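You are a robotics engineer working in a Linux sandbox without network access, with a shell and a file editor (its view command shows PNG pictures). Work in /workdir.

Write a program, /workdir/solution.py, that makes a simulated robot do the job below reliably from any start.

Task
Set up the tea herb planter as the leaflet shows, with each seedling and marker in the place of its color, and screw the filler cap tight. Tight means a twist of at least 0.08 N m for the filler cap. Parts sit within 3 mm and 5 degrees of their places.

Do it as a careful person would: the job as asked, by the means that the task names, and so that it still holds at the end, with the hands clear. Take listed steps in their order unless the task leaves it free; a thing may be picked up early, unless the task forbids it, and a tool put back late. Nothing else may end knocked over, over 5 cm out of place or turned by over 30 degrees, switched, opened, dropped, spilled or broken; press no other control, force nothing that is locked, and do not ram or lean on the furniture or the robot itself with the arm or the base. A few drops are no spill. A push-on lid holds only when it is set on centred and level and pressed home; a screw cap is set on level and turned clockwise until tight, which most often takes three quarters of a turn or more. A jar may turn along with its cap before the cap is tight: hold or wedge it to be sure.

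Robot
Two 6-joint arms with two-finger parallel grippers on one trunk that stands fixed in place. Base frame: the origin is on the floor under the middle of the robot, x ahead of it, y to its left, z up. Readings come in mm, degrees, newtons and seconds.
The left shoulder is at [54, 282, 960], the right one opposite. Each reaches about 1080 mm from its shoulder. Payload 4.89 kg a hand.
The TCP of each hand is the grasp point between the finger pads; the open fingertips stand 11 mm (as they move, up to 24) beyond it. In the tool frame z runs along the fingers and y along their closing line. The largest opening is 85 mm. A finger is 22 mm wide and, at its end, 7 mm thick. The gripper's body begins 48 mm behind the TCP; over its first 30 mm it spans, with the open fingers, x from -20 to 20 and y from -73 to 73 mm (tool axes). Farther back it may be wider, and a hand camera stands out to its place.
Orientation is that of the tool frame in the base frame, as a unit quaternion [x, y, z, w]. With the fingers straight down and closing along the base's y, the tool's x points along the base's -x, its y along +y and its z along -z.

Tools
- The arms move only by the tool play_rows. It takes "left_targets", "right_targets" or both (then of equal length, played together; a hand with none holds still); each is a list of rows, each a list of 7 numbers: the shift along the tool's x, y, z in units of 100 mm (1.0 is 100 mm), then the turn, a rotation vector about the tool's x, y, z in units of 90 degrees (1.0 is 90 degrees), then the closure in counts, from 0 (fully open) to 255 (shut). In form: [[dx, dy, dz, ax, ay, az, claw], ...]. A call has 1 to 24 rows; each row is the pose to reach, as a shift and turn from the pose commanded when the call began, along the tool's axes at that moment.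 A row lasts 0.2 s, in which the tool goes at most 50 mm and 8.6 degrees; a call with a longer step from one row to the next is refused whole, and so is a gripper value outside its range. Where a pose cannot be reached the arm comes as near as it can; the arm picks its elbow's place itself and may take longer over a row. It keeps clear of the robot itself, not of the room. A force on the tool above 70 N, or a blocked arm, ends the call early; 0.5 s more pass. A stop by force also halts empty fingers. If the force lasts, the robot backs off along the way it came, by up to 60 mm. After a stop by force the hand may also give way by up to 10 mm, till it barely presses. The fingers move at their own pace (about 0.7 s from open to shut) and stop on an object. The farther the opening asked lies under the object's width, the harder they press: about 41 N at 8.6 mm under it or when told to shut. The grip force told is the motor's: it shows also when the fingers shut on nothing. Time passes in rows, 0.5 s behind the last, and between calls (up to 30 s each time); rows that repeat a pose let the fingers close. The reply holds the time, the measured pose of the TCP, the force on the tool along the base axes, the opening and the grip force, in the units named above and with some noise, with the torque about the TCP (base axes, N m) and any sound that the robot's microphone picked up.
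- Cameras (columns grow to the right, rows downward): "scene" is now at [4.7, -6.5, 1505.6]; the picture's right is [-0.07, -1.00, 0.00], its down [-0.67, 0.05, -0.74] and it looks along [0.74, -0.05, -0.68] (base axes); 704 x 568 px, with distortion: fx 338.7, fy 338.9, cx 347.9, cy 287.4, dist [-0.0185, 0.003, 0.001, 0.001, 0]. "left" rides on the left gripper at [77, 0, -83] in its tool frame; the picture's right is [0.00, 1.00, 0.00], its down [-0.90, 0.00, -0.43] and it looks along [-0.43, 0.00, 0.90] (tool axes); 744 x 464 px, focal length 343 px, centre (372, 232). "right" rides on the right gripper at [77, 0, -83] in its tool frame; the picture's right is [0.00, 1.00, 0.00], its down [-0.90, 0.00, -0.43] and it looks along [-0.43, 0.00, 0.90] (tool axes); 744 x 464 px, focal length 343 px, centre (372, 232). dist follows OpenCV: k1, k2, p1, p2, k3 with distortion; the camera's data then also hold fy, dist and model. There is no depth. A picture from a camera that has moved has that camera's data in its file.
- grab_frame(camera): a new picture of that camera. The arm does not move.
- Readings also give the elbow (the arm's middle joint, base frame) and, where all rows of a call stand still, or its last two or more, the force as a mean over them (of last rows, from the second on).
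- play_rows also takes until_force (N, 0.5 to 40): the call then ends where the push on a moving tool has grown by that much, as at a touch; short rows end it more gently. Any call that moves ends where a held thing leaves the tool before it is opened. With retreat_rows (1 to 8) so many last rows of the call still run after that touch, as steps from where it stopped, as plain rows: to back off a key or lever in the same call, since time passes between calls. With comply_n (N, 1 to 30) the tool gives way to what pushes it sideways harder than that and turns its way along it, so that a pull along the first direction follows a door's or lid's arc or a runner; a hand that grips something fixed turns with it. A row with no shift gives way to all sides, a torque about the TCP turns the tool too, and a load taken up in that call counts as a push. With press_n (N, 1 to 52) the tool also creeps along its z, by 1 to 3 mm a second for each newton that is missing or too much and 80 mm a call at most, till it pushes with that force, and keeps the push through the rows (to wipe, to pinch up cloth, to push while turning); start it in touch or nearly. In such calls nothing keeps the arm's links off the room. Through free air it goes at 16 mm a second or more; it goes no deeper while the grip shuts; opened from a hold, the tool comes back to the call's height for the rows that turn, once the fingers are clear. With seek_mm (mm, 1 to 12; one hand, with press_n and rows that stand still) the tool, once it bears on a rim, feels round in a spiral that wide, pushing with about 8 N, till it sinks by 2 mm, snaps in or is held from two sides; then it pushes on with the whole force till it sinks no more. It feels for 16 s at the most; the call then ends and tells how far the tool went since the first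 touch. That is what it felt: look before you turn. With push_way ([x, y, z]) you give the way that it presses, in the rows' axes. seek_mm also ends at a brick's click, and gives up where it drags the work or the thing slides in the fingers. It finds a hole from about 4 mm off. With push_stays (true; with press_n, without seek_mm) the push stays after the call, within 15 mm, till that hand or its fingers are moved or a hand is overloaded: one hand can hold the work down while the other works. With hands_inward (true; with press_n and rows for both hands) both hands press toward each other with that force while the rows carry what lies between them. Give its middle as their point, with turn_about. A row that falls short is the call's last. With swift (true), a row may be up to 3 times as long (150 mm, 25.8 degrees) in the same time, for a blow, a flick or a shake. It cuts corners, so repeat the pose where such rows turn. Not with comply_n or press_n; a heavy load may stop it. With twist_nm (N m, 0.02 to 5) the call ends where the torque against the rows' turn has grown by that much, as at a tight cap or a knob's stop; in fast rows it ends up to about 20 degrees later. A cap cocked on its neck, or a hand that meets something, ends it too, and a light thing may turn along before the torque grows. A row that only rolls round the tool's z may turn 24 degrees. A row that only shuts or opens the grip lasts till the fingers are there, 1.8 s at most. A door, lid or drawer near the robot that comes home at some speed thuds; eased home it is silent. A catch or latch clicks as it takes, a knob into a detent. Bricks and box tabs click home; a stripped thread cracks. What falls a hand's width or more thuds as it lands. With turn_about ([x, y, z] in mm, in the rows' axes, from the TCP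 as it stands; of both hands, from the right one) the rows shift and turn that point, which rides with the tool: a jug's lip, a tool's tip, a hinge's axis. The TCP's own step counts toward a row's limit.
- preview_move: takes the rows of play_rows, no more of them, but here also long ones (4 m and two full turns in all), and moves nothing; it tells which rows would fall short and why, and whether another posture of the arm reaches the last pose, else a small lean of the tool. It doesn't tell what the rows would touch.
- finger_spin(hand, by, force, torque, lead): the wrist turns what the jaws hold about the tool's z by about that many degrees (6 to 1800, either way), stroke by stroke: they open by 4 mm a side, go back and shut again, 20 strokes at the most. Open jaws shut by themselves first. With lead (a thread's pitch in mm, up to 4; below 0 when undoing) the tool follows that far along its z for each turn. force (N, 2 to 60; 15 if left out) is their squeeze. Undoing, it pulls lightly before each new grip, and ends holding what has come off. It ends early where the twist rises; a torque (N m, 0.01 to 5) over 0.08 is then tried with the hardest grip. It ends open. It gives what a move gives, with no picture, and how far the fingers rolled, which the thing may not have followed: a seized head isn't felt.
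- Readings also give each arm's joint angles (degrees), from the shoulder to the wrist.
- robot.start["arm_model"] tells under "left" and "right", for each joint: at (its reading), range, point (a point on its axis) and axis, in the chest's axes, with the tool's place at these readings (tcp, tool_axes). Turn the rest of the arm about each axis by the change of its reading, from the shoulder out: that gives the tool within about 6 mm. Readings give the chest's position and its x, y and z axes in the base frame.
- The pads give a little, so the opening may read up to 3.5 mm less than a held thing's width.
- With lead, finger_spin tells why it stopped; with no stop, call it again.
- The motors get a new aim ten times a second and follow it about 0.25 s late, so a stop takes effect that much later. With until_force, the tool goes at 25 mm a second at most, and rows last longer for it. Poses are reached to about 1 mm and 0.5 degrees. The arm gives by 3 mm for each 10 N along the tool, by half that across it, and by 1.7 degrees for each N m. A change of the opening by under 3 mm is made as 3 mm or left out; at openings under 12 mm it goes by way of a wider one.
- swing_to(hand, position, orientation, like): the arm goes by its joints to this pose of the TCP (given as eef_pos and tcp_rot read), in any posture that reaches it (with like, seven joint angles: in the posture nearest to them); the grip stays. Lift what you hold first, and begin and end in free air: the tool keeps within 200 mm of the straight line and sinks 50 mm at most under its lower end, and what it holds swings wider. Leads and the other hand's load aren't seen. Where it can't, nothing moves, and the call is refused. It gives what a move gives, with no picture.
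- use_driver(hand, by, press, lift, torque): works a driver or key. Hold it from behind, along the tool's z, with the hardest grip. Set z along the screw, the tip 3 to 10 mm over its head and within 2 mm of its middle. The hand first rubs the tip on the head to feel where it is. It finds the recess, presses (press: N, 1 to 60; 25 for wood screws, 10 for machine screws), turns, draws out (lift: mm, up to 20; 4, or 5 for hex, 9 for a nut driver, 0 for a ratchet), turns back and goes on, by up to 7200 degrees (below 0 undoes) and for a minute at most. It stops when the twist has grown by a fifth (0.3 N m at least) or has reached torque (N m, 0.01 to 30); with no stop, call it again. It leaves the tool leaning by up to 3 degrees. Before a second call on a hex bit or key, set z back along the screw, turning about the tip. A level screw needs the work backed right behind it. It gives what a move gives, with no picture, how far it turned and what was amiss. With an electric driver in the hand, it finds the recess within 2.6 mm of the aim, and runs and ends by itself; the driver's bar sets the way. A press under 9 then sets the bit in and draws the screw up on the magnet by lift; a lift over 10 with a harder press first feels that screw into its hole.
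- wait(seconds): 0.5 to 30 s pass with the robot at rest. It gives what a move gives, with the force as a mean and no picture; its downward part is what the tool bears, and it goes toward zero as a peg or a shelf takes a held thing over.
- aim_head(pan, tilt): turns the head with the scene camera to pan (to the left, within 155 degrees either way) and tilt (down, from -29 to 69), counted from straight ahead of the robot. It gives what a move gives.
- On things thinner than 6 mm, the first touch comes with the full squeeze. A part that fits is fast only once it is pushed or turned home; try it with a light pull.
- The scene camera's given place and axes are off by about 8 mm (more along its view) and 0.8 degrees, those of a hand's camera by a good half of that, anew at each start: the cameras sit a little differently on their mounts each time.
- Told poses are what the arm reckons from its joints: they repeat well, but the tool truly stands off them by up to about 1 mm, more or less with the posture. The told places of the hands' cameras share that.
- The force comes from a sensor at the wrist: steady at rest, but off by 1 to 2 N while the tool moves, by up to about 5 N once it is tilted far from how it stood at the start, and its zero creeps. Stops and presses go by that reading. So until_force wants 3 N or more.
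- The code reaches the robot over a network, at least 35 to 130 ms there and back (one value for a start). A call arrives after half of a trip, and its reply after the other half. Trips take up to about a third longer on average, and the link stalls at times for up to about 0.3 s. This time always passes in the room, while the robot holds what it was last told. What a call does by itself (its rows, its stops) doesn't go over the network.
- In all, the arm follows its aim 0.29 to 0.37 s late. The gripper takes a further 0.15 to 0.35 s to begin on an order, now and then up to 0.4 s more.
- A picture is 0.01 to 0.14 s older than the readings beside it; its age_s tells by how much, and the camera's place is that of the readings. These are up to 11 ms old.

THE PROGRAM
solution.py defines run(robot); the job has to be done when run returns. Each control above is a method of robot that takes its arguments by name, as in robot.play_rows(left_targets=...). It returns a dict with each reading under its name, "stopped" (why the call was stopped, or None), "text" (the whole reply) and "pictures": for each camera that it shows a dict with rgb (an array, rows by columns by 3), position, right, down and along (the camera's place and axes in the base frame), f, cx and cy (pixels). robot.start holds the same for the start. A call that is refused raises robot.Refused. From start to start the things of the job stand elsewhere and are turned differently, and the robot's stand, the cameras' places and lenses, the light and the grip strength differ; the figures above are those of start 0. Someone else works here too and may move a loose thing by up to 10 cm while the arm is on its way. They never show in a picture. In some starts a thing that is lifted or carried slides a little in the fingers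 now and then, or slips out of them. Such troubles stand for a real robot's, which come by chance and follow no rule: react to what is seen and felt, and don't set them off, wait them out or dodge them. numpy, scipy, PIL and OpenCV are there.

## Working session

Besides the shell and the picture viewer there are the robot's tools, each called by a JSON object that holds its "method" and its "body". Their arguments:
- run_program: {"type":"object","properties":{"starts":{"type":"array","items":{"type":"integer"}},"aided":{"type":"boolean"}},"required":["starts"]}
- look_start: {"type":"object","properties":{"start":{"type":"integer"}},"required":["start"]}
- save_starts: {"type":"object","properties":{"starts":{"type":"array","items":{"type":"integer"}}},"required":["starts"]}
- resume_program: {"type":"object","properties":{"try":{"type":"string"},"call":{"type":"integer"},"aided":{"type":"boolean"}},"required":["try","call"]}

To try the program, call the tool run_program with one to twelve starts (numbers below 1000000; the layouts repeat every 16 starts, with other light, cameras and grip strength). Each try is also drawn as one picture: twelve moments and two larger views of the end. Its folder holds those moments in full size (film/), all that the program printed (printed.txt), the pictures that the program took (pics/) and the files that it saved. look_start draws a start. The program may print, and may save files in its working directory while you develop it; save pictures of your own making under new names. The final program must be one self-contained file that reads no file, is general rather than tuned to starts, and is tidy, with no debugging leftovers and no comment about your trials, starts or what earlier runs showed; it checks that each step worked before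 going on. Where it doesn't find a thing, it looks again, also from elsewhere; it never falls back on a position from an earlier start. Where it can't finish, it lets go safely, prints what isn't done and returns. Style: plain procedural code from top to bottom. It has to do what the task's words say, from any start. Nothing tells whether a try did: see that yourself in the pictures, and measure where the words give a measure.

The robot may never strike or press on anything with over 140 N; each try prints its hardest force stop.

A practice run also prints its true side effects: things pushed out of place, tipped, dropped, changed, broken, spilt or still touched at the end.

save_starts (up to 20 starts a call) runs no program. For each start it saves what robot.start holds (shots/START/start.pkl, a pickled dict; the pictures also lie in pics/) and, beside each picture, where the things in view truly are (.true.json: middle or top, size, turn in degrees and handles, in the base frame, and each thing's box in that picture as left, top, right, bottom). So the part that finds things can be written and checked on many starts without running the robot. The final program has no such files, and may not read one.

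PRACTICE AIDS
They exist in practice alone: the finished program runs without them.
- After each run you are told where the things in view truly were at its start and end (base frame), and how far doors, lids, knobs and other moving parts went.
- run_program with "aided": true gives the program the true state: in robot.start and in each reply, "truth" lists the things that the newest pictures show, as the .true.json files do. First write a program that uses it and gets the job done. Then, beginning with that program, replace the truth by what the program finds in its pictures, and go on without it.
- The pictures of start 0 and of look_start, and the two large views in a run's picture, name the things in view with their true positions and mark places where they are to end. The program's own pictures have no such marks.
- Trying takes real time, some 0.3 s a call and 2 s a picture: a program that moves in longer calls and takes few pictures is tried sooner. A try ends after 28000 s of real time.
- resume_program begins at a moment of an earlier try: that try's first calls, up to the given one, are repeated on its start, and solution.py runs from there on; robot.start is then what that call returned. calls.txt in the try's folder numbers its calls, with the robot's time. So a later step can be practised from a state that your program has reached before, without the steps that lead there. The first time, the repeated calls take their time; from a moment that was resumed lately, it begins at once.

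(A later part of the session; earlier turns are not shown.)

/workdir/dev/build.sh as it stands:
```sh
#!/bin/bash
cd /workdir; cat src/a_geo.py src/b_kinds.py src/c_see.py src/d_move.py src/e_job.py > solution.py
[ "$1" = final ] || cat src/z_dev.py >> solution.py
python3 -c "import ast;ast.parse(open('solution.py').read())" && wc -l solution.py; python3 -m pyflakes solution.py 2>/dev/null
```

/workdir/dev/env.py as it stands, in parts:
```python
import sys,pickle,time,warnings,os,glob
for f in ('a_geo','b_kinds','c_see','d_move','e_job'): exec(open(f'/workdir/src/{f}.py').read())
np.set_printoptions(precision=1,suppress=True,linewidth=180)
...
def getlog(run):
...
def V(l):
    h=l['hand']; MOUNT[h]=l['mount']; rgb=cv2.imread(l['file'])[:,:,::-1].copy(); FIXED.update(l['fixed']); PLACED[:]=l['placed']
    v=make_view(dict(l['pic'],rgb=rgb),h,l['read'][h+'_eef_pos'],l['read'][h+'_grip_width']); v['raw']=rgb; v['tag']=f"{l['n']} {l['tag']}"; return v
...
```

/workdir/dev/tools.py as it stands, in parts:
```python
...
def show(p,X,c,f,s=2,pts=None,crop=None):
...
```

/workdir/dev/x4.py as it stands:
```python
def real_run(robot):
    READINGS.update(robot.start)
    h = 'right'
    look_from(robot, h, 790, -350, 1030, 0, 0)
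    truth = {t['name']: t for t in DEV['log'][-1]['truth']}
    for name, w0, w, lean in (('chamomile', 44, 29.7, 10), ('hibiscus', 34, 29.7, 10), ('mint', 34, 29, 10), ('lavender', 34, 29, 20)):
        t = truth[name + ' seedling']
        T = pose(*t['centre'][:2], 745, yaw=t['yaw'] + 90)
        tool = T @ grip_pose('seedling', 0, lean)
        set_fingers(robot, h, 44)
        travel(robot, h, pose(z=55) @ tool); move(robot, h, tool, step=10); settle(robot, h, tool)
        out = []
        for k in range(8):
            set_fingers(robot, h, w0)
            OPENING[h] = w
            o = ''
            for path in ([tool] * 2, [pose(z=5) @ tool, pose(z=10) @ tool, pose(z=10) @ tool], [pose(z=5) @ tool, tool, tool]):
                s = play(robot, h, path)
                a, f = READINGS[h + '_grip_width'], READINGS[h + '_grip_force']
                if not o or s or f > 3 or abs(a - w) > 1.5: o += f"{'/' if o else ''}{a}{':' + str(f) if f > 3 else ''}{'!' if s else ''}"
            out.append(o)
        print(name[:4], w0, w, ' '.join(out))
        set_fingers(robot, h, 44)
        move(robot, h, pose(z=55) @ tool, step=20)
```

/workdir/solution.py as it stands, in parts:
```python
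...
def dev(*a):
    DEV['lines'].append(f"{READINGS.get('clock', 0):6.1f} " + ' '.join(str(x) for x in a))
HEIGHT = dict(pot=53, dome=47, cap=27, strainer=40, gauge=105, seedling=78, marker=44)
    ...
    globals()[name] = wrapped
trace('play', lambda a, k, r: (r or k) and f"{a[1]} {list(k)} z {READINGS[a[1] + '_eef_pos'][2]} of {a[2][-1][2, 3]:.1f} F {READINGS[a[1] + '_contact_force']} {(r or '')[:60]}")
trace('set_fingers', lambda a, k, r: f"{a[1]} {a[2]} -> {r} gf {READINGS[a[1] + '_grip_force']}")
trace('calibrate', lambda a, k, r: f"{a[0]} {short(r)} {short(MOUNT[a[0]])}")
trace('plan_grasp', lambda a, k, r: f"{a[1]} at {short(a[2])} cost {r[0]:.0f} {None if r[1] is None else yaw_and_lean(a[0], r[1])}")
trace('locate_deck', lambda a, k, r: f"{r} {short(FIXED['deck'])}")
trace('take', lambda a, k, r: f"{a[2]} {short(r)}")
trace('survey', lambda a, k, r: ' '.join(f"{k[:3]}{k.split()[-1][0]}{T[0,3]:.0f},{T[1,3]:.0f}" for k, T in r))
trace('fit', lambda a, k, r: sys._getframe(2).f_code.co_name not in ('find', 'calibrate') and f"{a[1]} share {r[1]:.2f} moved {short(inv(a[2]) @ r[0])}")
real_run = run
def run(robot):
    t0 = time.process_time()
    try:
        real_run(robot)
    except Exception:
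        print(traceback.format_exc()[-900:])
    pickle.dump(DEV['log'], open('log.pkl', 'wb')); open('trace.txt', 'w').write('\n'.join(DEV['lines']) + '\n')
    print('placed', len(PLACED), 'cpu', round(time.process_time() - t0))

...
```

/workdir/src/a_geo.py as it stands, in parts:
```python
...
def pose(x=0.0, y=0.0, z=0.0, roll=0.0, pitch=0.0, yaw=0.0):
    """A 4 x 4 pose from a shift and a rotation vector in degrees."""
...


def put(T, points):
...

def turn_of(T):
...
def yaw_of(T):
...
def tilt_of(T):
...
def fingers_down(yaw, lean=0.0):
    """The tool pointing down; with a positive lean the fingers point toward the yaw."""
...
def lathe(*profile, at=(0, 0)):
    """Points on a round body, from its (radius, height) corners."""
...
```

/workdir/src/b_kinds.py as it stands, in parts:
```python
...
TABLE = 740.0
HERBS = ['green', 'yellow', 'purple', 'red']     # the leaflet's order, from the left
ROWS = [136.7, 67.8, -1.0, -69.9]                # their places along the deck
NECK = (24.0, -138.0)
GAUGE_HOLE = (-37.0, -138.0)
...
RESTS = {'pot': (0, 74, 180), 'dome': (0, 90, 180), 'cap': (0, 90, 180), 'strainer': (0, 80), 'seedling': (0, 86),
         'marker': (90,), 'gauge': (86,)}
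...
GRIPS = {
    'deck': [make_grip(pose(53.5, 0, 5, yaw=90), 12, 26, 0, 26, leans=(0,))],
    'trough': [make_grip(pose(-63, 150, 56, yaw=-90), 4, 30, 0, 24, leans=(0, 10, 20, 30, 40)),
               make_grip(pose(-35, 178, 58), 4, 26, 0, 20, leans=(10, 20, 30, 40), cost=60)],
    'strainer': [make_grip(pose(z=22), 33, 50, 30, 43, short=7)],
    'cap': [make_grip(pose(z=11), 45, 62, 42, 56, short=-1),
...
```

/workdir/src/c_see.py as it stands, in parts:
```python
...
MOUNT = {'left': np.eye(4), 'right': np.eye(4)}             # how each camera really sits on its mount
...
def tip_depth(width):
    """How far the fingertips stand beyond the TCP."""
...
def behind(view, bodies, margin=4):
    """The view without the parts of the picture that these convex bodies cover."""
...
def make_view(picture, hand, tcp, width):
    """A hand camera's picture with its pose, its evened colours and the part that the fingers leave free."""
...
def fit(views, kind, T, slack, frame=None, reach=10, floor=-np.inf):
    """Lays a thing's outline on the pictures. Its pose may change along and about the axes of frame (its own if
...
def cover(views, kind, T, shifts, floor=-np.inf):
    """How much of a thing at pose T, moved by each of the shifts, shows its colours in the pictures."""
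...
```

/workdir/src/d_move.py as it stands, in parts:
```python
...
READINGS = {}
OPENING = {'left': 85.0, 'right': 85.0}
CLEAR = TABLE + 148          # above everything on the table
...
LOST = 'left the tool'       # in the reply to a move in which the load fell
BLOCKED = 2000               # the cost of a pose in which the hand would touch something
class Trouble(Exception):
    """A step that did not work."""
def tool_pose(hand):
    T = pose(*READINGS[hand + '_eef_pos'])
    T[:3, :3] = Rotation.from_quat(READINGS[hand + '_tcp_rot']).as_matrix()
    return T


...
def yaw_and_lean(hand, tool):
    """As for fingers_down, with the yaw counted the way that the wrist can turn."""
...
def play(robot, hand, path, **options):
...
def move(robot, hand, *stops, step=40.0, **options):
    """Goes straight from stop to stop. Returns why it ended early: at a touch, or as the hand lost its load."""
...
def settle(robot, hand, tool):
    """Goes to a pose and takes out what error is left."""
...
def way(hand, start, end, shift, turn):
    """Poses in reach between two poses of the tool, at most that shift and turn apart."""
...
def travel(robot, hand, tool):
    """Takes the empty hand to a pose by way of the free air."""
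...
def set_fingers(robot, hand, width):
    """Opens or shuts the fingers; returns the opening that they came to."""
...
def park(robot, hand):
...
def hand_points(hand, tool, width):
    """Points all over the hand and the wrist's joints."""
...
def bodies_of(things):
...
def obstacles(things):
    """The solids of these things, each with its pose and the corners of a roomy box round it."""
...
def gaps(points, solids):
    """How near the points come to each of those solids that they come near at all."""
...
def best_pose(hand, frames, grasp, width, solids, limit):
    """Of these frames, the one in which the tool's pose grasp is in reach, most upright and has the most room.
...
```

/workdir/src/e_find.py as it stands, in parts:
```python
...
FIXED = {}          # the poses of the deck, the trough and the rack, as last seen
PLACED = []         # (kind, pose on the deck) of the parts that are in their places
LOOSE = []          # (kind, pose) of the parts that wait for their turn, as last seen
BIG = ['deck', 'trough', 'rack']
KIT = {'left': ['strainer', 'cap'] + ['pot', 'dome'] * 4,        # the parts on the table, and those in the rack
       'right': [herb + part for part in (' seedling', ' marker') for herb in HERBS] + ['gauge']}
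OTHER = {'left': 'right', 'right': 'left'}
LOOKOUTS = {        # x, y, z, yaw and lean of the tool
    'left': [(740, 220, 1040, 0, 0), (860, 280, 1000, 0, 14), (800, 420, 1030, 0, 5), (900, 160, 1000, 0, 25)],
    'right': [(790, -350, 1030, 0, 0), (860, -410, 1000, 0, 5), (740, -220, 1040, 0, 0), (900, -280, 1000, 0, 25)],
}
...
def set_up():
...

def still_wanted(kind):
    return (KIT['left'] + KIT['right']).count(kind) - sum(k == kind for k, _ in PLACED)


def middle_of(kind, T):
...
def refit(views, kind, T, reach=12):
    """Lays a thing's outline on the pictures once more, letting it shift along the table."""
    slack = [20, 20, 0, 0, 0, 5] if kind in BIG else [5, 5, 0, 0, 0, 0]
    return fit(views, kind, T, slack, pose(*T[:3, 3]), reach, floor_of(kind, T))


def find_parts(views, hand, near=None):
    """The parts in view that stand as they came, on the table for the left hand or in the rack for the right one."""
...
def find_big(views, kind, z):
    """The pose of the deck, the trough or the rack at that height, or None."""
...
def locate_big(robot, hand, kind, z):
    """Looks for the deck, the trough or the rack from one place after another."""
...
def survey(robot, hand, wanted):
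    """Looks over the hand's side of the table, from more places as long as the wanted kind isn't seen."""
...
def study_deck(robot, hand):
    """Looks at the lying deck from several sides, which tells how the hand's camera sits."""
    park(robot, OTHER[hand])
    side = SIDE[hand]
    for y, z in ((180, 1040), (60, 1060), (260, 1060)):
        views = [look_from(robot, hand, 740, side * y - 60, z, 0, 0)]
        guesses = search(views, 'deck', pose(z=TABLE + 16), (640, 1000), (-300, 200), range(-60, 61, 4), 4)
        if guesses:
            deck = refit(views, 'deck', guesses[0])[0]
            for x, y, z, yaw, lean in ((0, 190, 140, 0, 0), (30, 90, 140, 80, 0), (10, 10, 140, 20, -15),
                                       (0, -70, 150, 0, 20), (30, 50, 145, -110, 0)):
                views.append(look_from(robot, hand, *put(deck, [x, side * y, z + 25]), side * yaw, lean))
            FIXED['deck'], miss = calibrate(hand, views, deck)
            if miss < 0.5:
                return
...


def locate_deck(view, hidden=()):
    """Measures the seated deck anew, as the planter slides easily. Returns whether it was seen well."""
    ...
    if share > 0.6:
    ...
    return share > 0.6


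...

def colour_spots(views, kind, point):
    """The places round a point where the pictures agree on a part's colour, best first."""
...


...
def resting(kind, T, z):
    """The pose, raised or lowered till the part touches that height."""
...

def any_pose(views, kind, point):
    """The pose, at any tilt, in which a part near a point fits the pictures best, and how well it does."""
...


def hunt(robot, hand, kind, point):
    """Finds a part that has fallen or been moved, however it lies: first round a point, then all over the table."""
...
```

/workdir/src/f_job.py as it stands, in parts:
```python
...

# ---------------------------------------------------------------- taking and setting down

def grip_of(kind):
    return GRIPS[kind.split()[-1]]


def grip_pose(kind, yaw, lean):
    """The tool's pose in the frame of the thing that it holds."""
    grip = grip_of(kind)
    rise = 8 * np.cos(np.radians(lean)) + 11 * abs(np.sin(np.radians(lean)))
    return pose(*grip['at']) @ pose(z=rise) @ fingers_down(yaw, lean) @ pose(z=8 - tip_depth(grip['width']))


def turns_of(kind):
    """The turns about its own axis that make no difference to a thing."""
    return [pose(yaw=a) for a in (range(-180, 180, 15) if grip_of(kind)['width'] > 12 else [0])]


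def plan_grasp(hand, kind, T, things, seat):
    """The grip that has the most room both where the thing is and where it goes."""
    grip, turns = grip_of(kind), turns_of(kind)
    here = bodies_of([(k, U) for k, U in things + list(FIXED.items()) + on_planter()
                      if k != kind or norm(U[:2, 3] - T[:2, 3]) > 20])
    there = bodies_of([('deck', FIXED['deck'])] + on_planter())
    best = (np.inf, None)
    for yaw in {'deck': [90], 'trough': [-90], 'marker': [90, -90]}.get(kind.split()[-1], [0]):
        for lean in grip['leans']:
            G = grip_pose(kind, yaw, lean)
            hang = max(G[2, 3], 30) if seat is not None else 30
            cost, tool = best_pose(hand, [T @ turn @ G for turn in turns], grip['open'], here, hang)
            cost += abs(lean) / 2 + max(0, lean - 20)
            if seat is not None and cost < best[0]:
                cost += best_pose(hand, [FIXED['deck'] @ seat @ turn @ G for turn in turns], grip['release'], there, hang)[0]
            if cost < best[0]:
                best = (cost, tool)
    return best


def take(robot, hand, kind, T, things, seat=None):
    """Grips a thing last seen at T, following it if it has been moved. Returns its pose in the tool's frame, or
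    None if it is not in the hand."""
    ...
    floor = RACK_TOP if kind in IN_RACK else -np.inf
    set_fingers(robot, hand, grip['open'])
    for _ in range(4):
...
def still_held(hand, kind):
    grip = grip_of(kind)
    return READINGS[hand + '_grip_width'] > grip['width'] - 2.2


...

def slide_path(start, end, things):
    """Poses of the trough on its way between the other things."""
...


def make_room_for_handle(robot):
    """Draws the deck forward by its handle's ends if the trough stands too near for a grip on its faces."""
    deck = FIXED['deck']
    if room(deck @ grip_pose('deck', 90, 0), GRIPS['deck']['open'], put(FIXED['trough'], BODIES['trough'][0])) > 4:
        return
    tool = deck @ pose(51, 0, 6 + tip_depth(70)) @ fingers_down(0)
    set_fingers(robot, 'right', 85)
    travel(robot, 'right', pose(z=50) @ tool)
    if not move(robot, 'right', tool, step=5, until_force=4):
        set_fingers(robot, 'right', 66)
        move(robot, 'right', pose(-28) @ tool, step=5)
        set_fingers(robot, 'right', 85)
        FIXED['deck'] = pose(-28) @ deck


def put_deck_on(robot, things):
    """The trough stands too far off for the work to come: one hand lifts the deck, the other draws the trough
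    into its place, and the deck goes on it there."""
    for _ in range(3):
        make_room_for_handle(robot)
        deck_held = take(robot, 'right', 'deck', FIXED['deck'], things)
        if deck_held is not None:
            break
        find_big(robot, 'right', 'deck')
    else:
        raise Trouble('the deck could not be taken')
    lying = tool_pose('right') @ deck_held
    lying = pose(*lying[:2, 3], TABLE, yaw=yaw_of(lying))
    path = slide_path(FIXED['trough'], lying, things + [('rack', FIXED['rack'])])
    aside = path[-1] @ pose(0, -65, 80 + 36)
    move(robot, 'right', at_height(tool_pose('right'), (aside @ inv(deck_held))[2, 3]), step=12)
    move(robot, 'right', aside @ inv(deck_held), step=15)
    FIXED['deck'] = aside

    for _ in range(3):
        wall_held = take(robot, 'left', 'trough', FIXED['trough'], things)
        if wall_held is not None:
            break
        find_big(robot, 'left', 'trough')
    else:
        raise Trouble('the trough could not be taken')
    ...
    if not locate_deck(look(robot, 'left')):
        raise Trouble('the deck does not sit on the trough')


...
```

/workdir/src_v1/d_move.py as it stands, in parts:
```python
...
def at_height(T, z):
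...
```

```bash
cd /workdir; python3 - <<'E'
old=open('src/f_job.py').read()
slide=old[old.index('def slide_path'):old.index('def make_room_for_handle')]
new='''

# ---------------------------------------------------------------- taking and setting down

HOLDING = {}         # the grip of each hand that has something in it


def grip_pose(grip, lean):
    """The tool's pose in the frame of the thing that it holds."""
    c, s = np.cos(np.radians(lean)), np.sin(np.radians(lean))
    pad = pose(-np.sign(s) * max(0, 8 * abs(s) + 11 * c - grip['beyond']), 0, 8 * c + 11 * abs(s))
    return grip['at'] @ pad @ fingers_down(0, lean) @ pose(z=8 - tip_depth(grip['width']))


def plan_move(hand, kind, T, goals=()):
    """The best way for a hand to take a thing at T and to bring it to one of the goals, or None."""
    name = kind.split()[-1]
    turns = [pose(yaw=yaw) for yaw in ([0] if name in BIG + ['marker'] else range(-180, 180, 15))]
    starts, ends = [T @ turn for turn in turns], [goal @ turn for goal in goals for turn in turns]
    solids = obstacles([(k, U) for k, U in set_up() + LOOSE if k != kind or k not in BIG])
    limit, plan = BLOCKED, None
    for grip in GRIPS[name]:
        for lean in grip['leans']:
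            grasp, left = grip_pose(grip, lean), limit - grip['cost']
            cost, start = best_pose(hand, starts, grasp, grip['wide'], solids, left)
            if start is not None:
                more, goal = best_pose(hand, ends, grasp, grip['loose'], solids, left - cost) if goals else (0, start)
                if goal is not None:
                    limit = grip['cost'] + cost + more
                    plan = {'hand': hand, 'kind': kind, 'grip': grip, 'grasp': grasp, 'start': start, 'goal': goal}
    return plan


def free_spots(T):
    """Bare places on the table, the nearest to a pose first."""
    solids = obstacles(set_up()[1:] + LOOSE)
    disc = np.vstack([lathe((radius, 10)) for radius in (10, 25, 40, 55)])
    spots = [pose(x, y, TABLE) for x in range(740, 901, 40) for y in range(-520, 481, 40)]
    spots = [spot for spot in spots if gaps(put(spot, disc), solids).min() > 5]
    return sorted(spots, key=lambda spot: norm(spot[:2, 3] - T[:2, 3]))[:8]


def next_move(hand, kind, T, seat):
    """A part goes to its seat if it can. One that has fallen over is stood up first, or else laid to be taken better."""
    name, upright = kind.split()[-1], tilt_of(T) < 15
    stands = 0 in RESTS[name]
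    seats = [FIXED['deck'] @ seat @ pose(yaw=yaw) for yaw in ([0, 180] if name == 'marker' and not upright else [0])]
    lying = [pose(yaw=yaw) @ pose(pitch=-RESTS[name][stands]) @ pose(yaw=side) @ pose(z=-25)
             for yaw in (-30, 30) for side in ([0, 180] if name == 'marker' else [0])]
    for stage in ['seat'] * (upright or not stands) + ['stand'] * stands + ['lay']:
        goals = seats if stage == 'seat' else free_spots(T)
        if stage == 'lay':
            goals = [resting(kind, spot @ way_round, TABLE) for spot in goals for way_round in lying]
        for hand in (hand, OTHER[hand]):
            plan = plan_move(hand, kind, T, goals)
            if plan is not None:
                return dict(plan, to_seat=stage == 'seat')
    raise Trouble(f'there is no way to take the {kind} where it is')


def take(robot, plan):
    """Grips a thing if it is still where it was. Returns its pose in the tool's frame, or None."""
    hand, kind, grip, grasp = plan['hand'], plan['kind'], plan['grip'], plan['grasp']
    if tool_pose(hand)[2, 3] < CLEAR:
        move(robot, hand, at_height(tool_pose(hand), CLEAR + 30), step=25)
    set_fingers(robot, hand, grip['wide'])
    travel(robot, hand, pose(z=55) @ plan['start'] @ grasp)
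    view = look(robot, hand)
    T, share = refit([view], kind, plan['start'], 8)
    if share < 0.5:
        return None
    home = hand if kind in BIG else home_of(kind)
    LOOSE.extend([(k, U) for k, U in find_parts([view], home, T)
                  if all(norm(U[:2, 3] - V[:2, 3]) > 12 for _, V in LOOSE) and norm(U[:3, 3] - middle_of(kind, T)) > 55])
    tool = T @ grasp
    if gaps(hand_points(hand, tool, grip['wide']), obstacles(LOOSE)).min() < 0.5:
        return None
    settle(robot, hand, pose(z=55) @ tool)
    if not move(robot, hand, tool, step=5, until_force=4):
        HOLDING[hand] = grip
        if -2.2 < set_fingers(robot, hand, grip['hold']) - grip['width'] < 3:
            held = inv(tool_pose(hand)) @ T
            return pose(y=-(held @ grip['at'])[1, 3]) @ held
    let_go(robot, hand, grip['wide'])
    return None


def let_go(robot, hand, width):
    set_fingers(robot, hand, width)
    HOLDING.pop(hand, None)
    move(robot, hand, pose(z=60) @ tool_pose(hand), step=12)


def feels(hand):
    """Whether the fingers are still held apart by what they took."""
    return READINGS[hand + '_grip_width'] > HOLDING[hand]['width'] - 2.2


def unseen(kind):
    """Stand-ins for the parts that were not seen, apart from one of this kind, so that a load is carried over them."""
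    missing = {home_of(k) for k in KIT['left'] + KIT['right']
               if still_wanted(k) > sum(other == k for other, _ in LOOSE) + (k == kind)}
    return [('table', pose(z=TABLE + 53)) if side == 'left' else ('rack', pose(z=88) @ FIXED['rack']) for side in missing]


def bring(robot, plan, held):
    """Carries a part over its goal, and measures the deck there. Returns the goal, or None if the part was lost."""
    hand, kind, goal = plan['hand'], plan['kind'], plan['goal']
    load = np.vstack(bodies_of([(kind, held)]))
    for _ in range(4):
        stopped = carry(robot, hand, goal @ inv(held), load, obstacles(set_up() + LOOSE + unseen(kind)))
        view = look(robot, hand)
        T = view['tool'] @ held
        if not feels(hand) or ('seedling' in kind and cover([view], kind, T, np.zeros((1, 3)), T[2, 3] + 47)[0] < 0.25):
            return None
        if not stopped and not plan['to_seat']:
            return goal
        if not stopped:
            before = FIXED['deck']
            moved = None if locate_deck(view, [(kind, T)]) else find_big([view], 'deck', TABLE + 80)
            if moved is not None:
                FIXED['deck'], FIXED['trough'] = moved, moved @ pose(z=-80)
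            goal = FIXED['deck'] @ inv(before) @ goal
            if norm((goal - T)[:2, 3]) < 6:
                return goal
    return None


def lower(robot, hand, tool, offsets):
    """Feels its way down to a pose, trying beside it where it is held up. Returns whether it got there."""
    above = tool_pose(hand)[2, 3]
    for dx, dy in offsets:
        goal = pose(dx, dy, HOLDING[hand]['short']) @ tool
        move(robot, hand, at_height(tool_pose(hand), above), step=10)
        settle(robot, hand, at_height(goal, above))
        stopped = move(robot, hand, goal, step=2, until_force=4)
        if LOST in stopped or not feels(hand) or tool_pose(hand)[2, 3] < goal[2, 3] + 8:
            return True
    return False


def sits(view, kind, T):
    """Whether the picture shows a part at that pose."""
    seen, share = refit([view], kind, T, 6)
    return share > SEATED_SHARE.get(kind, 0.5) and norm((seen - T)[:3, 3]) < (5 if kind in SEATED_SHARE else 2.6)


def place(robot, kind, seat):
    """Brings one part of a kind to its seat on the deck, and goes after it if it is moved or falls on the way."""
    hand = home_of(kind)
    survey(robot, hand, kind)
    ways = [(norm((FIXED['deck'] @ seat - T)[:2, 3]), n) for n, (k, T) in enumerate(LOOSE) if k == kind]
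    if ways:
        T = LOOSE.pop(min(ways)[1])[1]
    else:
        hand, T = hunt(robot, hand, kind, np.array(LOOKOUTS[hand][0]))
    for _ in range(10):
        if norm((FIXED['deck'] @ seat - T)[:3, 3]) < 2.6 and tilt_of(T) < 6:
            break
        plan = next_move(hand, kind, T, seat)
        hand = plan['hand']
        park(robot, OTHER[hand])
        held = take(robot, plan)
        if held is not None:
            goal = bring(robot, plan, held)
            down = goal is not None and lower(robot, hand, goal @ inv(held), NUDGES if plan['to_seat'] else NUDGES[:1])
            if goal is not None and plan['to_seat'] and not down:
                if bring(robot, dict(plan, goal=plan['start'], to_seat=False), held) is not None:
                    lower(robot, hand, plan['start'] @ inv(held), NUDGES)
            T = tool_pose(hand) @ held
            let_go(robot, hand, plan['grip']['loose'])
            if down and plan['to_seat'] and sits(look(robot, hand), kind, goal):
                break
        hand, T = hunt(robot, hand, kind, middle_of(kind, T))
    else:
        raise Trouble(f'the {kind} does not get into its place')
    PLACED.append((kind, seat))


# ---------------------------------------------------------------- the steps

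''' + slide + '''def make_room_for_handle(robot):
    """Draws the deck forward by its handle's ends, where the trough stands too near for a grip on its faces."""
    tool = FIXED['deck'] @ pose(51, 0, 6 + tip_depth(70)) @ fingers_down(0)
    set_fingers(robot, 'right', 85)
    travel(robot, 'right', pose(z=50) @ tool)
    if not move(robot, 'right', tool, step=5, until_force=4):
        set_fingers(robot, 'right', 66)
        move(robot, 'right', pose(-28) @ tool, step=5)
        FIXED['deck'] = pose(-28) @ FIXED['deck']
    let_go(robot, 'right', 85)


def grab(robot, hand, kind):
    """Grips the deck or the trough, following it if it has been moved. Returns its pose in the tool's frame."""
    for _ in range(4):
        plan = plan_move(hand, kind, FIXED[kind])
        if plan is None and kind == 'deck':
            make_room_for_handle(robot)
            plan = plan_move(hand, kind, FIXED[kind])
        held = None if plan is None else take(robot, plan)
        if held is not None:
            return held
        locate_big(robot, hand, kind, FIXED[kind][2, 3])
    raise Trouble(f'the {kind} could not be taken')


def draw_trough(robot, goal):
    """The left hand slides the trough along the table by its wall."""
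    held = grab(robot, 'left', 'trough')
    start = tool_pose('left') @ held
    path = slide_path(start, goal, LOOSE + [('rack', FIXED['rack'])])
    move(robot, 'left', *[at_height(T, start[2, 3]) @ inv(held) for T in path], step=12)
    FIXED['trough'] = tool_pose('left') @ held
    let_go(robot, 'left', HOLDING['left']['loose'])


def seat_deck(robot, held):
    """The right hand lowers the deck onto the trough while the left one watches."""
    trough = FIXED['trough']
    travel(robot, 'left', trough @ pose(31, 168, 240) @ fingers_down(0, -10))
    move(robot, 'right', trough @ pose(45, -65, 80 + 36) @ inv(held), step=15)
    view = behind(look(robot, 'left'), bodies_of([('deck', tool_pose('right') @ held)]), 6)
    trough, share = fit([view], 'trough', trough, [5, 5, 0.5, 0, 0, 2])
    if share < 0.5:
        raise Trouble('the trough is not where it was drawn')
    goal = trough @ pose(z=80 + 14)
    settle(robot, 'right', goal @ inv(held))
    deck, share = fit([look(robot, 'left')], 'deck', goal, [5, 5, 5, 2, 1, 2])
    tool = goal @ inv(deck) @ tool_pose('right')
    for dx, dy in NUDGES:
        settle(robot, 'right', pose(dx, dy) @ tool)
        move(robot, 'right', pose(dx, dy, -15) @ tool, step=1.5, until_force=5)
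        if tool[2, 3] - tool_pose('right')[2, 3] > 11:
            break
    else:
        raise Trouble('the deck does not go onto the trough')
    let_go(robot, 'right', HOLDING['right']['loose'])
    FIXED['deck'] = trough @ pose(z=80)
    park(robot, 'right')
    if not locate_deck(look(robot, 'left')):
        raise Trouble('the deck does not sit on the trough')


def put_deck_on(robot):
    """The trough stands too far off for the work to come: one hand lifts the deck, the other draws the trough
    into its place, and the deck goes on it there."""
    park(robot, 'left')
    held = grab(robot, 'right', 'deck')
    lying = tool_pose('right') @ held
    goal = pose(max(lying[0, 3], 765), lying[1, 3], TABLE, yaw=yaw_of(lying))
    aside = slide_path(FIXED['trough'], goal, LOOSE + [('rack', FIXED['rack'])])[-1] @ pose(0, -65, 80 + 36)
    tool = aside @ inv(held)
    move(robot, 'right', at_height(tool_pose('right'), tool[2, 3]), tool, step=12)
    FIXED['deck'] = aside
    draw_trough(robot, goal)
    seat_deck(robot, held)


def screw_cap_tight(robot):
    """The left hand holds the planter down while the right one turns the cap."""
    park(robot, 'right')
    set_fingers(robot, 'left', 0)
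    press = FIXED['deck'] @ pose(-18, 102, tip_depth(0)) @ fingers_down(-90)
    travel(robot, 'left', pose(z=4) @ press)
    play(robot, 'left', [tool_pose('left')] * 8, press_n=15, push_stays=True)
    set_fingers(robot, 'right', 58)
    grip = pose(*NECK, 21 + tip_depth(45)) @ fingers_down(0)
    travel(robot, 'right', FIXED['deck'] @ pose(z=70) @ grip)
    locate_deck(look(robot, 'right'))
    settle(robot, 'right', FIXED['deck'] @ pose(z=25) @ grip)
    move(robot, 'right', FIXED['deck'] @ grip, step=4, until_force=4)
    for _ in range(3):
        READINGS.update(robot.finger_spin(hand='right', by=900, force=20, torque=0.16, lead=3))
        if 'torque asked' in (READINGS['stopped'] or ''):
            break
    else:
        raise Trouble('the cap does not get tight')
    PLACED[-1] = ('cap', pose(*NECK, 4.5))
    let_go(robot, 'right', 58)
    look(robot, 'right')
    park(robot, 'right')


def get_ready(robot):
    """Finds the deck, the trough, the rack and the parts round them, and how the hands' cameras sit."""
    study_deck(robot, 'right')
    locate_big(robot, 'right', 'trough', TABLE)
    locate_big(robot, 'right', 'rack', TABLE)
    survey(robot, 'right', 'gauge')
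    study_deck(robot, 'left')
    survey(robot, 'left', 'pot')


def clear_hands(robot):
    """Sets down whatever a hand still holds, and takes both hands away."""
    for hand in ('right', 'left'):
        try:
            if hand in HOLDING:
                move(robot, hand, at_height(tool_pose(hand), TABLE + 40), step=4, until_force=4)
                let_go(robot, hand, HOLDING[hand]['wide'])
            park(robot, hand)
        except (Trouble, robot.Refused) as trouble:
            print(f'The {hand} hand is not clear: {trouble}')


def run(robot):
    READINGS.update(robot.start)
    try:
        get_ready(robot)
        put_deck_on(robot)
        place(robot, 'strainer', pose(*NECK, -16))
        place(robot, 'cap', pose(*NECK, 11.5))
        screw_cap_tight(robot)
        for y in ROWS[::-1]:
            place(robot, 'pot', pose(8, y, -40))
        for herb, y in zip(HERBS, ROWS):
            place(robot, herb + ' seedling', pose(8, y, -36))
        for y in ROWS[::-1]:
            place(robot, 'dome', pose(8, y, 2.5))
        for herb, y in zip(HERBS, ROWS):
            place(robot, herb + ' marker', pose(-44, y, -22))
        place(robot, 'gauge', pose(*GAUGE_HOLE, -61.5))
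    except (Trouble, robot.Refused) as trouble:
        left_out = [kind for kind in dict.fromkeys(KIT['left'] + KIT['right']) if still_wanted(kind)]
        print(f'Not done: {trouble}. Not in place: {", ".join(left_out)}.')
    clear_hands(robot)
'''
new=new.replace("HOLDING = {}         # the grip of each hand that has something in it\n","""HOLDING = {}         # the grip of each hand that has something in it
NUDGES = [(0, 0), (1.3, 0), (-1.3, 0), (0, 1.3), (0, -1.3), (2.6, 0), (-2.6, 0)]
SEATED_SHARE = {'dome': 0.2, 'cap': 0.4}        # these show little of their outlines on the deck
""")
open('src/f_job.py','w').write(new)
s=open('src/e_find.py').read()
s=s.replace("def still_wanted(kind):","""def home_of(kind):
    return 'left' if kind in KIT['left'] else 'right'


def still_wanted(kind):""")
open('src/e_find.py','w').write(s)
E
sed -i 's#src/d_move.py src/e_job.py#src/d_move.py src/e_find.py src/f_job.py#' dev/build.sh
sed -i "s#'d_move','e_job'#'d_move','e_find','f_job'#" dev/env.py
cat > src/z_dev.py <<'E'


# ================= development hooks =================
import sys, pickle, time, traceback
np.set_printoptions(precision=1, suppress=True, linewidth=160)
DEV = dict(log=[], lines=[], drop={}, rng=np.random.default_rng(), notes=[], t0=0)
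def dev(*a):
    DEV['lines'].append(f"{READINGS.get('clock', 0):6.1f} " + ' '.join(str(x) for x in a))
def note(*a):
    dev('NOTE', *a); DEV['notes'].append(f"{READINGS.get('clock', 0):.0f}s " + ' '.join(str(x) for x in a))
def P6(T): return np.r_[T[:3, 3], turn_of(T)]
def P5(T): return np.r_[T[:3, 3], tilt_of(T), np.degrees(np.arctan2(T[1, 2], T[0, 2]))].round().astype(int)
def short(x):
    if isinstance(x, np.ndarray) and x.shape == (4, 4): return str(P6(x))
    if isinstance(x, (float, np.floating)): return f'{x:.2f}'
    if isinstance(x, (tuple, list)): return '(' + ' '.join(short(y) for y in x[:9]) + ')'
    return str(x)[:60]
def look(robot, hand):
    r = robot.grab_frame(camera=hand); picture = r['pictures'][hand]
    f = sys._getframe(1); names = []; loc = f.f_locals
    while f and f.f_code.co_name != 'run':
        names.append(f.f_code.co_name + (':' + f.f_locals['kind'] if isinstance(f.f_locals.get('kind'), str) else '')); f = f.f_back
    DEV['log'].append(dict(n=len(DEV['log']), tag=[n for n in names if not n.startswith(('look_', 'wrapped', '<'))][0], hand=hand, pic={k: v for k, v in picture.items() if k != 'rgb'},
        read={k: v for k, v in READINGS.items() if k.startswith(hand) or k == 'clock'}, truth=r.get('truth'), mount=MOUNT[hand], held=loc.get('held'), plan=loc.get('plan'), goal=loc.get('goal'),
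        fixed=dict(FIXED), placed=list(PLACED), loose=list(LOOSE)))
    dev('look', DEV['log'][-1]['n'], hand, DEV['log'][-1]['tag'], 'w', READINGS[hand + '_grip_width'], 'gf', READINGS[hand + '_grip_force'])
    return make_view(picture, hand, READINGS[hand + '_eef_pos'], READINGS[hand + '_grip_width'])
def trace(name, show):
    fn = globals()[name]
    def wrapped(*a, **k):
        r = fn(*a, **k)
        s = show(a, k, r)
        if s: dev(name, s)
        return r
    globals()[name] = wrapped
def caller(): return sys._getframe(3).f_code.co_name
trace('play', lambda a, k, r: (r or k) and f"{a[1]} {list(k)} z {READINGS[a[1] + '_eef_pos'][2]} of {a[2][-1][2, 3]:.1f} F {READINGS[a[1] + '_contact_force']} {(r or '')[:60]}")
trace('play', lambda a, k, r: r and LOST in r and note('fell', a[1], READINGS[a[1] + '_eef_pos']))
trace('set_fingers', lambda a, k, r: f"{a[1]} {a[2]} -> {r} gf {READINGS[a[1] + '_grip_force']}")
trace('calibrate', lambda a, k, r: f"{a[0]} {short(r)} {short(MOUNT[a[0]])}")
trace('plan_move', lambda a, k, r: f"{a[0]} {a[1]} at {P5(a[2])} " + ('none' if r is None else f"w{r['grip']['width']} {yaw_and_lean(a[0], r['start'] @ r['grasp'])} -> {P5(r['goal'])} {yaw_and_lean(a[0], r['goal'] @ r['grasp'])}"))
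trace('locate_deck', lambda a, k, r: f"{r} {short(FIXED['deck'])}")
trace('take', lambda a, k, r: f"{a[1]['kind']} {short(r)}" if r is not None else note('not taken', a[1]['kind']))
trace('sits', lambda a, k, r: not r and note('does not sit', a[1]))
trace('lower', lambda a, k, r: not r and note('stuck'))
trace('survey', lambda a, k, r: ' '.join(f"{k[:3]}{k.split()[-1][0]}{T[0,3]:.0f},{T[1,3]:.0f}" for k, T in LOOSE if k in KIT[a[1]]))
trace('refit', lambda a, k, r: caller() in ('take', 'sits') and f"{caller()} {a[1]} share {r[1]:.2f} moved {(r[0] - a[2])[:3, 3]}")
trace('fit', lambda a, k, r: caller() in ('locate_deck', 'seat_deck') and f"{a[1]} share {r[1]:.2f} moved {short(inv(a[2]) @ r[0])}")
trace('cover', lambda a, k, r: caller() == 'bring' and f"{r[0]:.2f}")
trace('colour_spots', lambda a, k, r: short(r))
trace('any_pose', lambda a, k, r: f"{a[1]} point {a[2]} -> {P5(r[0])} {r[1]:.2f}")
trace('hunt', lambda a, k, r: note('found', a[2], P5(r[1])))
real_carry, real_move = carry, move
def carry(robot, hand, tool, load, solids):
    kind = sys._getframe(1).f_locals['kind']; name = kind.split()[-1]
    if not DEV['drop'].get(name) or DEV.get('dropped') == len(PLACED) or not sys._getframe(1).f_locals['plan']['to_seat']:
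        return real_carry(robot, hand, tool, load, solids)
    DEV['drop'][name] -= 1; DEV['dropped'] = len(PLACED)
    def dropping(robot, hand, *stops, **k):
        globals()['move'] = real_move
        pts = np.array([tool_pose(hand)[:3, 3]] + [T[:3, 3] for T in stops]); s = np.cumsum(norm(np.diff(pts, axis=0), axis=1))
        at = DEV['rng'].uniform(0.15, 1) * s[-1]; n = int(np.searchsorted(s, at))
        end = pose(*(pts[n] - pts[n + 1]) * (s[n] - at) / max(norm(pts[n] - pts[n + 1]), 1e-6)) @ stops[n]
        real_move(robot, hand, *stops[:n], end, **k)
        grip = HOLDING[hand]; OPENING[hand] = grip['width'] + 8
        play(robot, hand, [pose(*np.r_[DEV['rng'].normal(0, 2, 2), 0]) @ end] * 2)
        set_fingers(robot, hand, grip['hold'])
        note('DROP', kind, put(end, load)[load[:, 2].argmax()].round().astype(int))
        return LOST
    globals()['move'] = dropping
    return real_carry(robot, hand, tool, load, solids)
real_run = run
def run(robot):
    t0 = time.process_time()
    try:
        real_run(robot)
    except Exception:
        print(traceback.format_exc()[-900:])
    pickle.dump(DEV['log'], open('log.pkl', 'wb')); open('trace.txt', 'w').write('\n'.join(DEV['lines']) + '\n')
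    print('placed', len(PLACED), 'cpu', round(time.process_time() - t0), '; '.join(DEV['notes']))
E
sed -i "s#PLACED\[:\]=l\['placed'\]#PLACED[:]=l['placed']; LOOSE[:]=l.get('loose',[])#" dev/env.py
dev/build.sh
cat > dev/t13.py <<'E'
exec(open('/workdir/dev/env.py').read())
L=getlog('020_start3')
for l in L:
    if l['tag']=='survey' and l['n'] in [x['n']-1 for x in L if x['tag'].startswith('take')]:
        V(L[l['n']-1]); views=[V(L[l['n']-1]),V(l)]; h=l['hand']; t=time.time()
        LOOSE[:]=find_parts(views,h); t1=time.time()-t
        kind=L[l['n']+1]['tag'].split(':')[1]
        if kind in BIG: continue
        seat=L[-1]['placed'][len(PLACED)][1] if len(PLACED)<len(L[-1]['placed']) else pose(*GAUGE_HOLE,-61.5)
        n=[i for i,(k,_) in enumerate(LOOSE) if k==kind][0]; T=LOOSE.pop(n)[1]; t=time.time()
        r=next_move(h,kind,T,seat)
        print(kind,len(LOOSE),f'{t1:.1f} {time.time()-t:.1f}',r['hand'],r['grip']['width'],yaw_and_lean(h,r['start']@r['grasp']),yaw_and_lean(h,r['goal']@r['grasp']))
E
python3 dev/t13.py
```

```text
1276 solution.pyTraceback (most recent call last):
  File "/workdir/dev/t13.py", line 11, in <module>
    r=next_move(h,kind,T,seat)
  File "<string>", line 52, in next_move
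TypeError: can't multiply sequence by non-int of type 'numpy.bool'
```

```bash
cd /workdir; python3 - <<'E'
s=open('src/f_job.py').read()
s=s.replace("""    for stage in ['seat'] * (upright or not stands) + ['stand'] * stands + ['lay']:
""","""    stages = ['seat', 'lay'] if not stands else ['seat', 'stand', 'lay'] if upright else ['stand', 'lay']
    for stage in stages:
""")
open('src/f_job.py','w').write(s)
E
dev/build.sh; python3 dev/t13.py
```

```text
1277 solution.py
strainer 9 0.5 0.1 left 33 [ 0. 20.] [-3.3 20. ]
cap 8 0.4 0.0 left 45 [ 0. 20.] [-18.3  20.1]
pot 7 0.3 0.1 left 39 [ 0. 10.] [-33.5  10. ]
pot 6 0.2 0.1 left 39 [-0. 10.] [-33.4  10. ]
pot 5 0.2 0.1 left 39 [0. 0.] [41.6  0.1]
pot 4 0.2 0.1 left 39 [0. 0.] [41.6  0. ]
green seedling 8 0.4 0.2 right 30 [ 2.8 10. ] [-3.4 10. ]
yellow seedling 7 0.4 0.2 right 30 [ 2.9 10. ] [-3.5 10. ]
purple seedling 6 0.3 0.2 right 30 [ 2.7 10. ] [-3.4 10. ]
red seedling 5 0.3 0.2 right 30 [ 2.9 10. ] [11.5 10. ]
dome 3 0.1 0.0 left 48.5 [-0. 20.] [-48.5  20. ]
dome 2 0.1 0.0 left 48.5 [150. -45.] [116.5 -45. ]
dome 1 0.1 0.0 left 48.5 [150. -45.] [ 56.6 -45. ]
dome 0 0.1 0.0 left 48.5 [150. -45.] [ 56.6 -45. ]
green marker 4 0.2 0.1 right 42 [17.8  0. ] [-3.4 -0. ]
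yellow marker 3 0.1 0.0 right 42 [17.8  0. ] [-3.5  0. ]
purple marker 2 0.1 0.1 right 42 [17.7  0. ] [-3.5  0. ]
red marker 1 0.1 0.0 right 5 [-72.2   0. ] [-93.6  -0. ]
gauge 0 0.0 0.1 right 14 [2.8 0. ] [-3.6  0. ]
```

{"method": "run_program", "body": {"starts": [1,4,5,9], "aided": true}}

```text
start 1: the program ran to its end; ended at 1069 s after 571 calls; force stops 0; side effects: none; picture: runs/024_start1/film.png
truly, at the start (base frame, mm): planter trough middle [941.0, -65.0, 776.0], turned -99.0 degrees; planter deck middle [744.0, -58.0, 758.0], turned -89.0 degrees; filler strainer middle [785.0, 389.0, 760.0], turned -124.0 degrees; net pot middle [705.0, 193.0, 766.0], turned -76.0 degrees; net pot middle [717.0, 287.0, 766.0], turned -77.0 degrees; net pot middle [828.0, 185.0, 766.0], turned -85.0 degrees; net pot middle [805.0, 258.0, 766.0], turned -90.0 degrees; mint seedling middle [902.0, -354.0, 784.0], turned -96.0 degrees; chamomile seedling middle [790.0, -342.0, 784.0], turned -96.0 degrees; lavender seedling middle [957.0, -359.0, 784.0], turned -96.0 degrees; hibiscus seedling middle [846.0, -348.0, 784.0], turned -96.0 degrees; seedling dome middle [903.0, 195.0, 763.0], turned -82.0 degrees; seedling dome middle [893.0, 271.0, 763.0], turned -93.0 degrees; seedling dome middle [982.0, 167.0, 763.0], turned -80.0 degrees; seedling dome middle [980.0, 297.0, 763.0], turned -117.0 degrees; mint marker middle [840.0, -411.0, 767.0], turned -96.0 degrees
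truly, at the end (base frame, mm): planter trough middle [767.0, -57.0, 776.0], turned -89.0 degrees; planter deck middle [767.0, -57.0, 822.0], turned -89.0 degrees; net pot middle [776.0, -58.0, 807.0], turned -105.0 degrees; net pot middle [773.0, 80.0, 807.0], turned -121.0 degrees; net pot middle [777.0, -127.0, 807.0], turned -98.0 degrees; net pot middle [774.0, 10.0, 807.0], turned -134.0 degrees; mint seedling middle [771.0, 79.0, 823.0], turned -88.0 degrees; chamomile seedling middle [773.0, 11.0, 823.0], turned -89.0 degrees; lavender seedling middle [774.0, -58.0, 823.0], turned -89.0 degrees; hibiscus seedling middle [776.0, -126.0, 823.0], turned -88.0 degrees; seedling dome middle [777.0, -127.0, 847.0], turned -65.0 degrees; seedling dome middle [775.0, 10.0, 847.0], turned -137.0 degrees; seedling dome middle [776.0, -58.0, 847.0], turned -123.0 degrees; seedling dome middle [773.0, 80.0, 847.0], turned -161.0 degrees; mint marker middle [720.0, 79.0, 820.0], turned -89.0 degrees; chamomile marker middle [722.0, 10.0, 820.0], turned -89.0 degrees
placed 19 cpu 23

start 4: the program ran to its end; ended at 1018 s after 577 calls; force stops 0; side effects: none; picture: runs/024_start4/film.png
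truly, at the start (base frame, mm): planter trough middle [964.0, -69.0, 776.0], turned -101.0 degrees; planter deck middle [751.0, -72.0, 758.0], turned -85.0 degrees; filler strainer middle [799.0, 328.0, 760.0], turned -92.0 degrees; net pot middle [701.0, 175.0, 766.0], turned -85.0 degrees; net pot middle [716.0, 280.0, 766.0], turned -74.0 degrees; net pot middle [783.0, 176.0, 766.0], turned -57.0 degrees; net pot middle [831.0, 257.0, 766.0], turned -89.0 degrees; mint seedling middle [849.0, -341.0, 784.0], turned -100.0 degrees; chamomile seedling middle [738.0, -322.0, 784.0], turned -100.0 degrees; lavender seedling middle [904.0, -351.0, 784.0], turned -100.0 degrees; hibiscus seedling middle [794.0, -332.0, 784.0], turned -100.0 degrees; seedling dome middle [901.0, 199.0, 763.0], turned -96.0 degrees; seedling dome middle [905.0, 273.0, 763.0], turned -86.0 degrees; seedling dome middle [1006.0, 172.0, 763.0], turned -78.0 degrees; seedling dome middle [1030.0, 265.0, 763.0], turned -56.0 degrees; mint marker middle [783.0, -394.0, 767.0], turned -100.0 degrees
truly, at the end (base frame, mm): planter trough middle [766.0, -73.0, 776.0], turned -85.0 degrees; planter deck middle [767.0, -73.0, 822.0], turned -85.0 degrees; net pot middle [775.0, -72.0, 807.0], turned -110.0 degrees; net pot middle [763.0, 65.0, 807.0], turned -115.0 degrees; net pot middle [781.0, -142.0, 807.0], turned -82.0 degrees; net pot middle [770.0, -4.0, 807.0], turned -128.0 degrees; mint seedling middle [762.0, 64.0, 823.0], turned -100.0 degrees; chamomile seedling middle [768.0, -4.0, 823.0], turned -100.0 degrees; lavender seedling middle [774.0, -72.0, 823.0], turned -100.0 degrees; hibiscus seedling middle [780.0, -142.0, 823.0], turned -115.0 degrees; seedling dome middle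 [782.0, -142.0, 847.0], turned -166.0 degrees; seedling dome middle [770.0, -5.0, 847.0], turned -126.0 degrees; seedling dome middle [775.0, -72.0, 847.0], turned -104.0 degrees; seedling dome middle [763.0, 65.0, 847.0], turned -141.0 degrees; mint marker middle [712.0, 60.0, 820.0], turned -85.0 degrees; chamomile marker middle [718.0, -9.0, 820.0], turned -85.0 degrees
placed 19 cpu 23

start 5: the program ran to its end; ended at 1208 s after 631 calls; force stops 0; side effects: none; picture: runs/024_start5/film.png
truly, at the start (base frame, mm): planter trough middle [943.0, -57.0, 776.0], turned -84.0 degrees; planter deck middle [754.0, -63.0, 758.0], turned -88.0 degrees; filler strainer middle [808.0, 384.0, 760.0], turned -102.0 degrees; net pot middle [729.0, 193.0, 766.0], turned -106.0 degrees; net pot middle [733.0, 304.0, 766.0], turned -88.0 degrees; net pot middle [810.0, 183.0, 766.0], turned -84.0 degrees; net pot middle [808.0, 276.0, 766.0], turned -89.0 degrees; mint seedling middle [929.0, -381.0, 784.0], turned -128.0 degrees; chamomile seedling middle [840.0, -312.0, 784.0], turned -128.0 degrees; lavender seedling middle [973.0, -415.0, 784.0], turned -128.0 degrees; hibiscus seedling middle [884.0, -347.0, 784.0], turned -128.0 degrees; seedling dome middle [885.0, 181.0, 763.0], turned -90.0 degrees; seedling dome middle [880.0, 286.0, 763.0], turned -96.0 degrees; seedling dome middle [986.0, 184.0, 763.0], turned -66.0 degrees; seedling dome middle [964.0, 258.0, 763.0], turned -86.0 degrees; mint marker middle [846.0, -396.0, 767.0], turned -128.0 degrees
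truly, at the end (base frame, mm): planter trough middle [765.0, -62.0, 776.0], turned -88.0 degrees; planter deck middle [766.0, -63.0, 822.0], turned -88.0 degrees; net pot middle [773.0, -63.0, 807.0], turned -133.0 degrees; net pot middle [769.0, 74.0, 807.0], turned -131.0 degrees; net pot middle [776.0, -133.0, 807.0], turned -111.0 degrees; net pot middle [771.0, 5.0, 807.0], turned -131.0 degrees; mint seedling middle [768.0, 74.0, 823.0], turned -118.0 degrees; chamomile seedling middle [770.0, 4.0, 823.0], turned -131.0 degrees; lavender seedling middle [773.0, -65.0, 823.0], turned -132.0 degrees; hibiscus seedling middle [775.0, -133.0, 823.0], turned -133.0 degrees; seedling dome middle [776.0, -133.0, 847.0], turned -118.0 degrees; seedling dome middle [771.0, 4.0, 847.0], turned -139.0 degrees; seedling dome middle [773.0, -63.0, 847.0], turned -79.0 degrees; seedling dome middle [769.0, 74.0, 847.0], turned -129.0 degrees; mint marker middle [717.0, 72.0, 820.0], turned -88.0 degrees; chamomile marker middle [719.0, 3.0, 820.0], turned -88.0 degrees
placed 19 cpu 29 654s found yellow seedling [ 841 -312  747    1 -130]

start 9: the program ran to its end; ended at 1146 s after 604 calls; force stops 0; side effects: none; picture: runs/024_start9/film.png
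truly, at the start (base frame, mm): planter trough middle [952.0, -49.0, 776.0], turned -83.0 degrees; planter deck middle [753.0, -75.0, 758.0], turned -90.0 degrees; filler strainer middle [800.0, 377.0, 760.0], turned -128.0 degrees; net pot middle [727.0, 198.0, 766.0], turned -98.0 degrees; net pot middle [734.0, 281.0, 766.0], turned -86.0 degrees; net pot middle [814.0, 201.0, 766.0], turned -88.0 degrees; net pot middle [810.0, 273.0, 766.0], turned -90.0 degrees; mint seedling middle [848.0, -320.0, 784.0], turned -85.0 degrees; chamomile seedling middle [736.0, -331.0, 784.0], turned -85.0 degrees; lavender seedling middle [903.0, -315.0, 784.0], turned -85.0 degrees; hibiscus seedling middle [792.0, -326.0, 784.0], turned -85.0 degrees; seedling dome middle [882.0, 189.0, 763.0], turned -90.0 degrees; seedling dome middle [893.0, 304.0, 763.0], turned -86.0 degrees; seedling dome middle [1055.0, 203.0, 763.0], turned -78.0 degrees; seedling dome middle [1085.0, 282.0, 763.0], turned -83.0 degrees; mint marker middle [798.0, -388.0, 767.0], turned -85.0 degrees
truly, at the end (base frame, mm): planter trough middle [765.0, -72.0, 776.0], turned -90.0 degrees; planter deck middle [765.0, -73.0, 822.0], turned -90.0 degrees; net pot middle [772.0, -142.0, 807.0], turned -129.0 degrees; net pot middle [774.0, 63.0, 807.0], turned -41.0 degrees; net pot middle [773.0, -74.0, 807.0], turned -87.0 degrees; net pot middle [773.0, -5.0, 807.0], turned -45.0 degrees; mint seedling middle [773.0, 64.0, 823.0], turned -91.0 degrees; chamomile seedling middle [772.0, -4.0, 823.0], turned -90.0 degrees; lavender seedling middle [772.0, -74.0, 823.0], turned -90.0 degrees; hibiscus seedling middle [772.0, -142.0, 823.0], turned -90.0 degrees; seedling dome middle [772.0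, -142.0, 847.0], turned -121.0 degrees; seedling dome middle [773.0, -5.0, 847.0], turned -41.0 degrees; seedling dome middle [773.0, -75.0, 847.0], turned -154.0 degrees; seedling dome middle [774.0, 64.0, 847.0], turned 171.0 degrees; mint marker middle [722.0, 64.0, 820.0], turned -90.0 degrees; chamomile marker middle [722.0, -4.0, 820.0], turned -90.0 degrees
placed 19 cpu 28 1010s not taken red marker; 1025s found red marker [ 852 -383  746    1   27]; 1035s not taken red marker; 1051s found red marker [ 852 -383  745    1   15]
```

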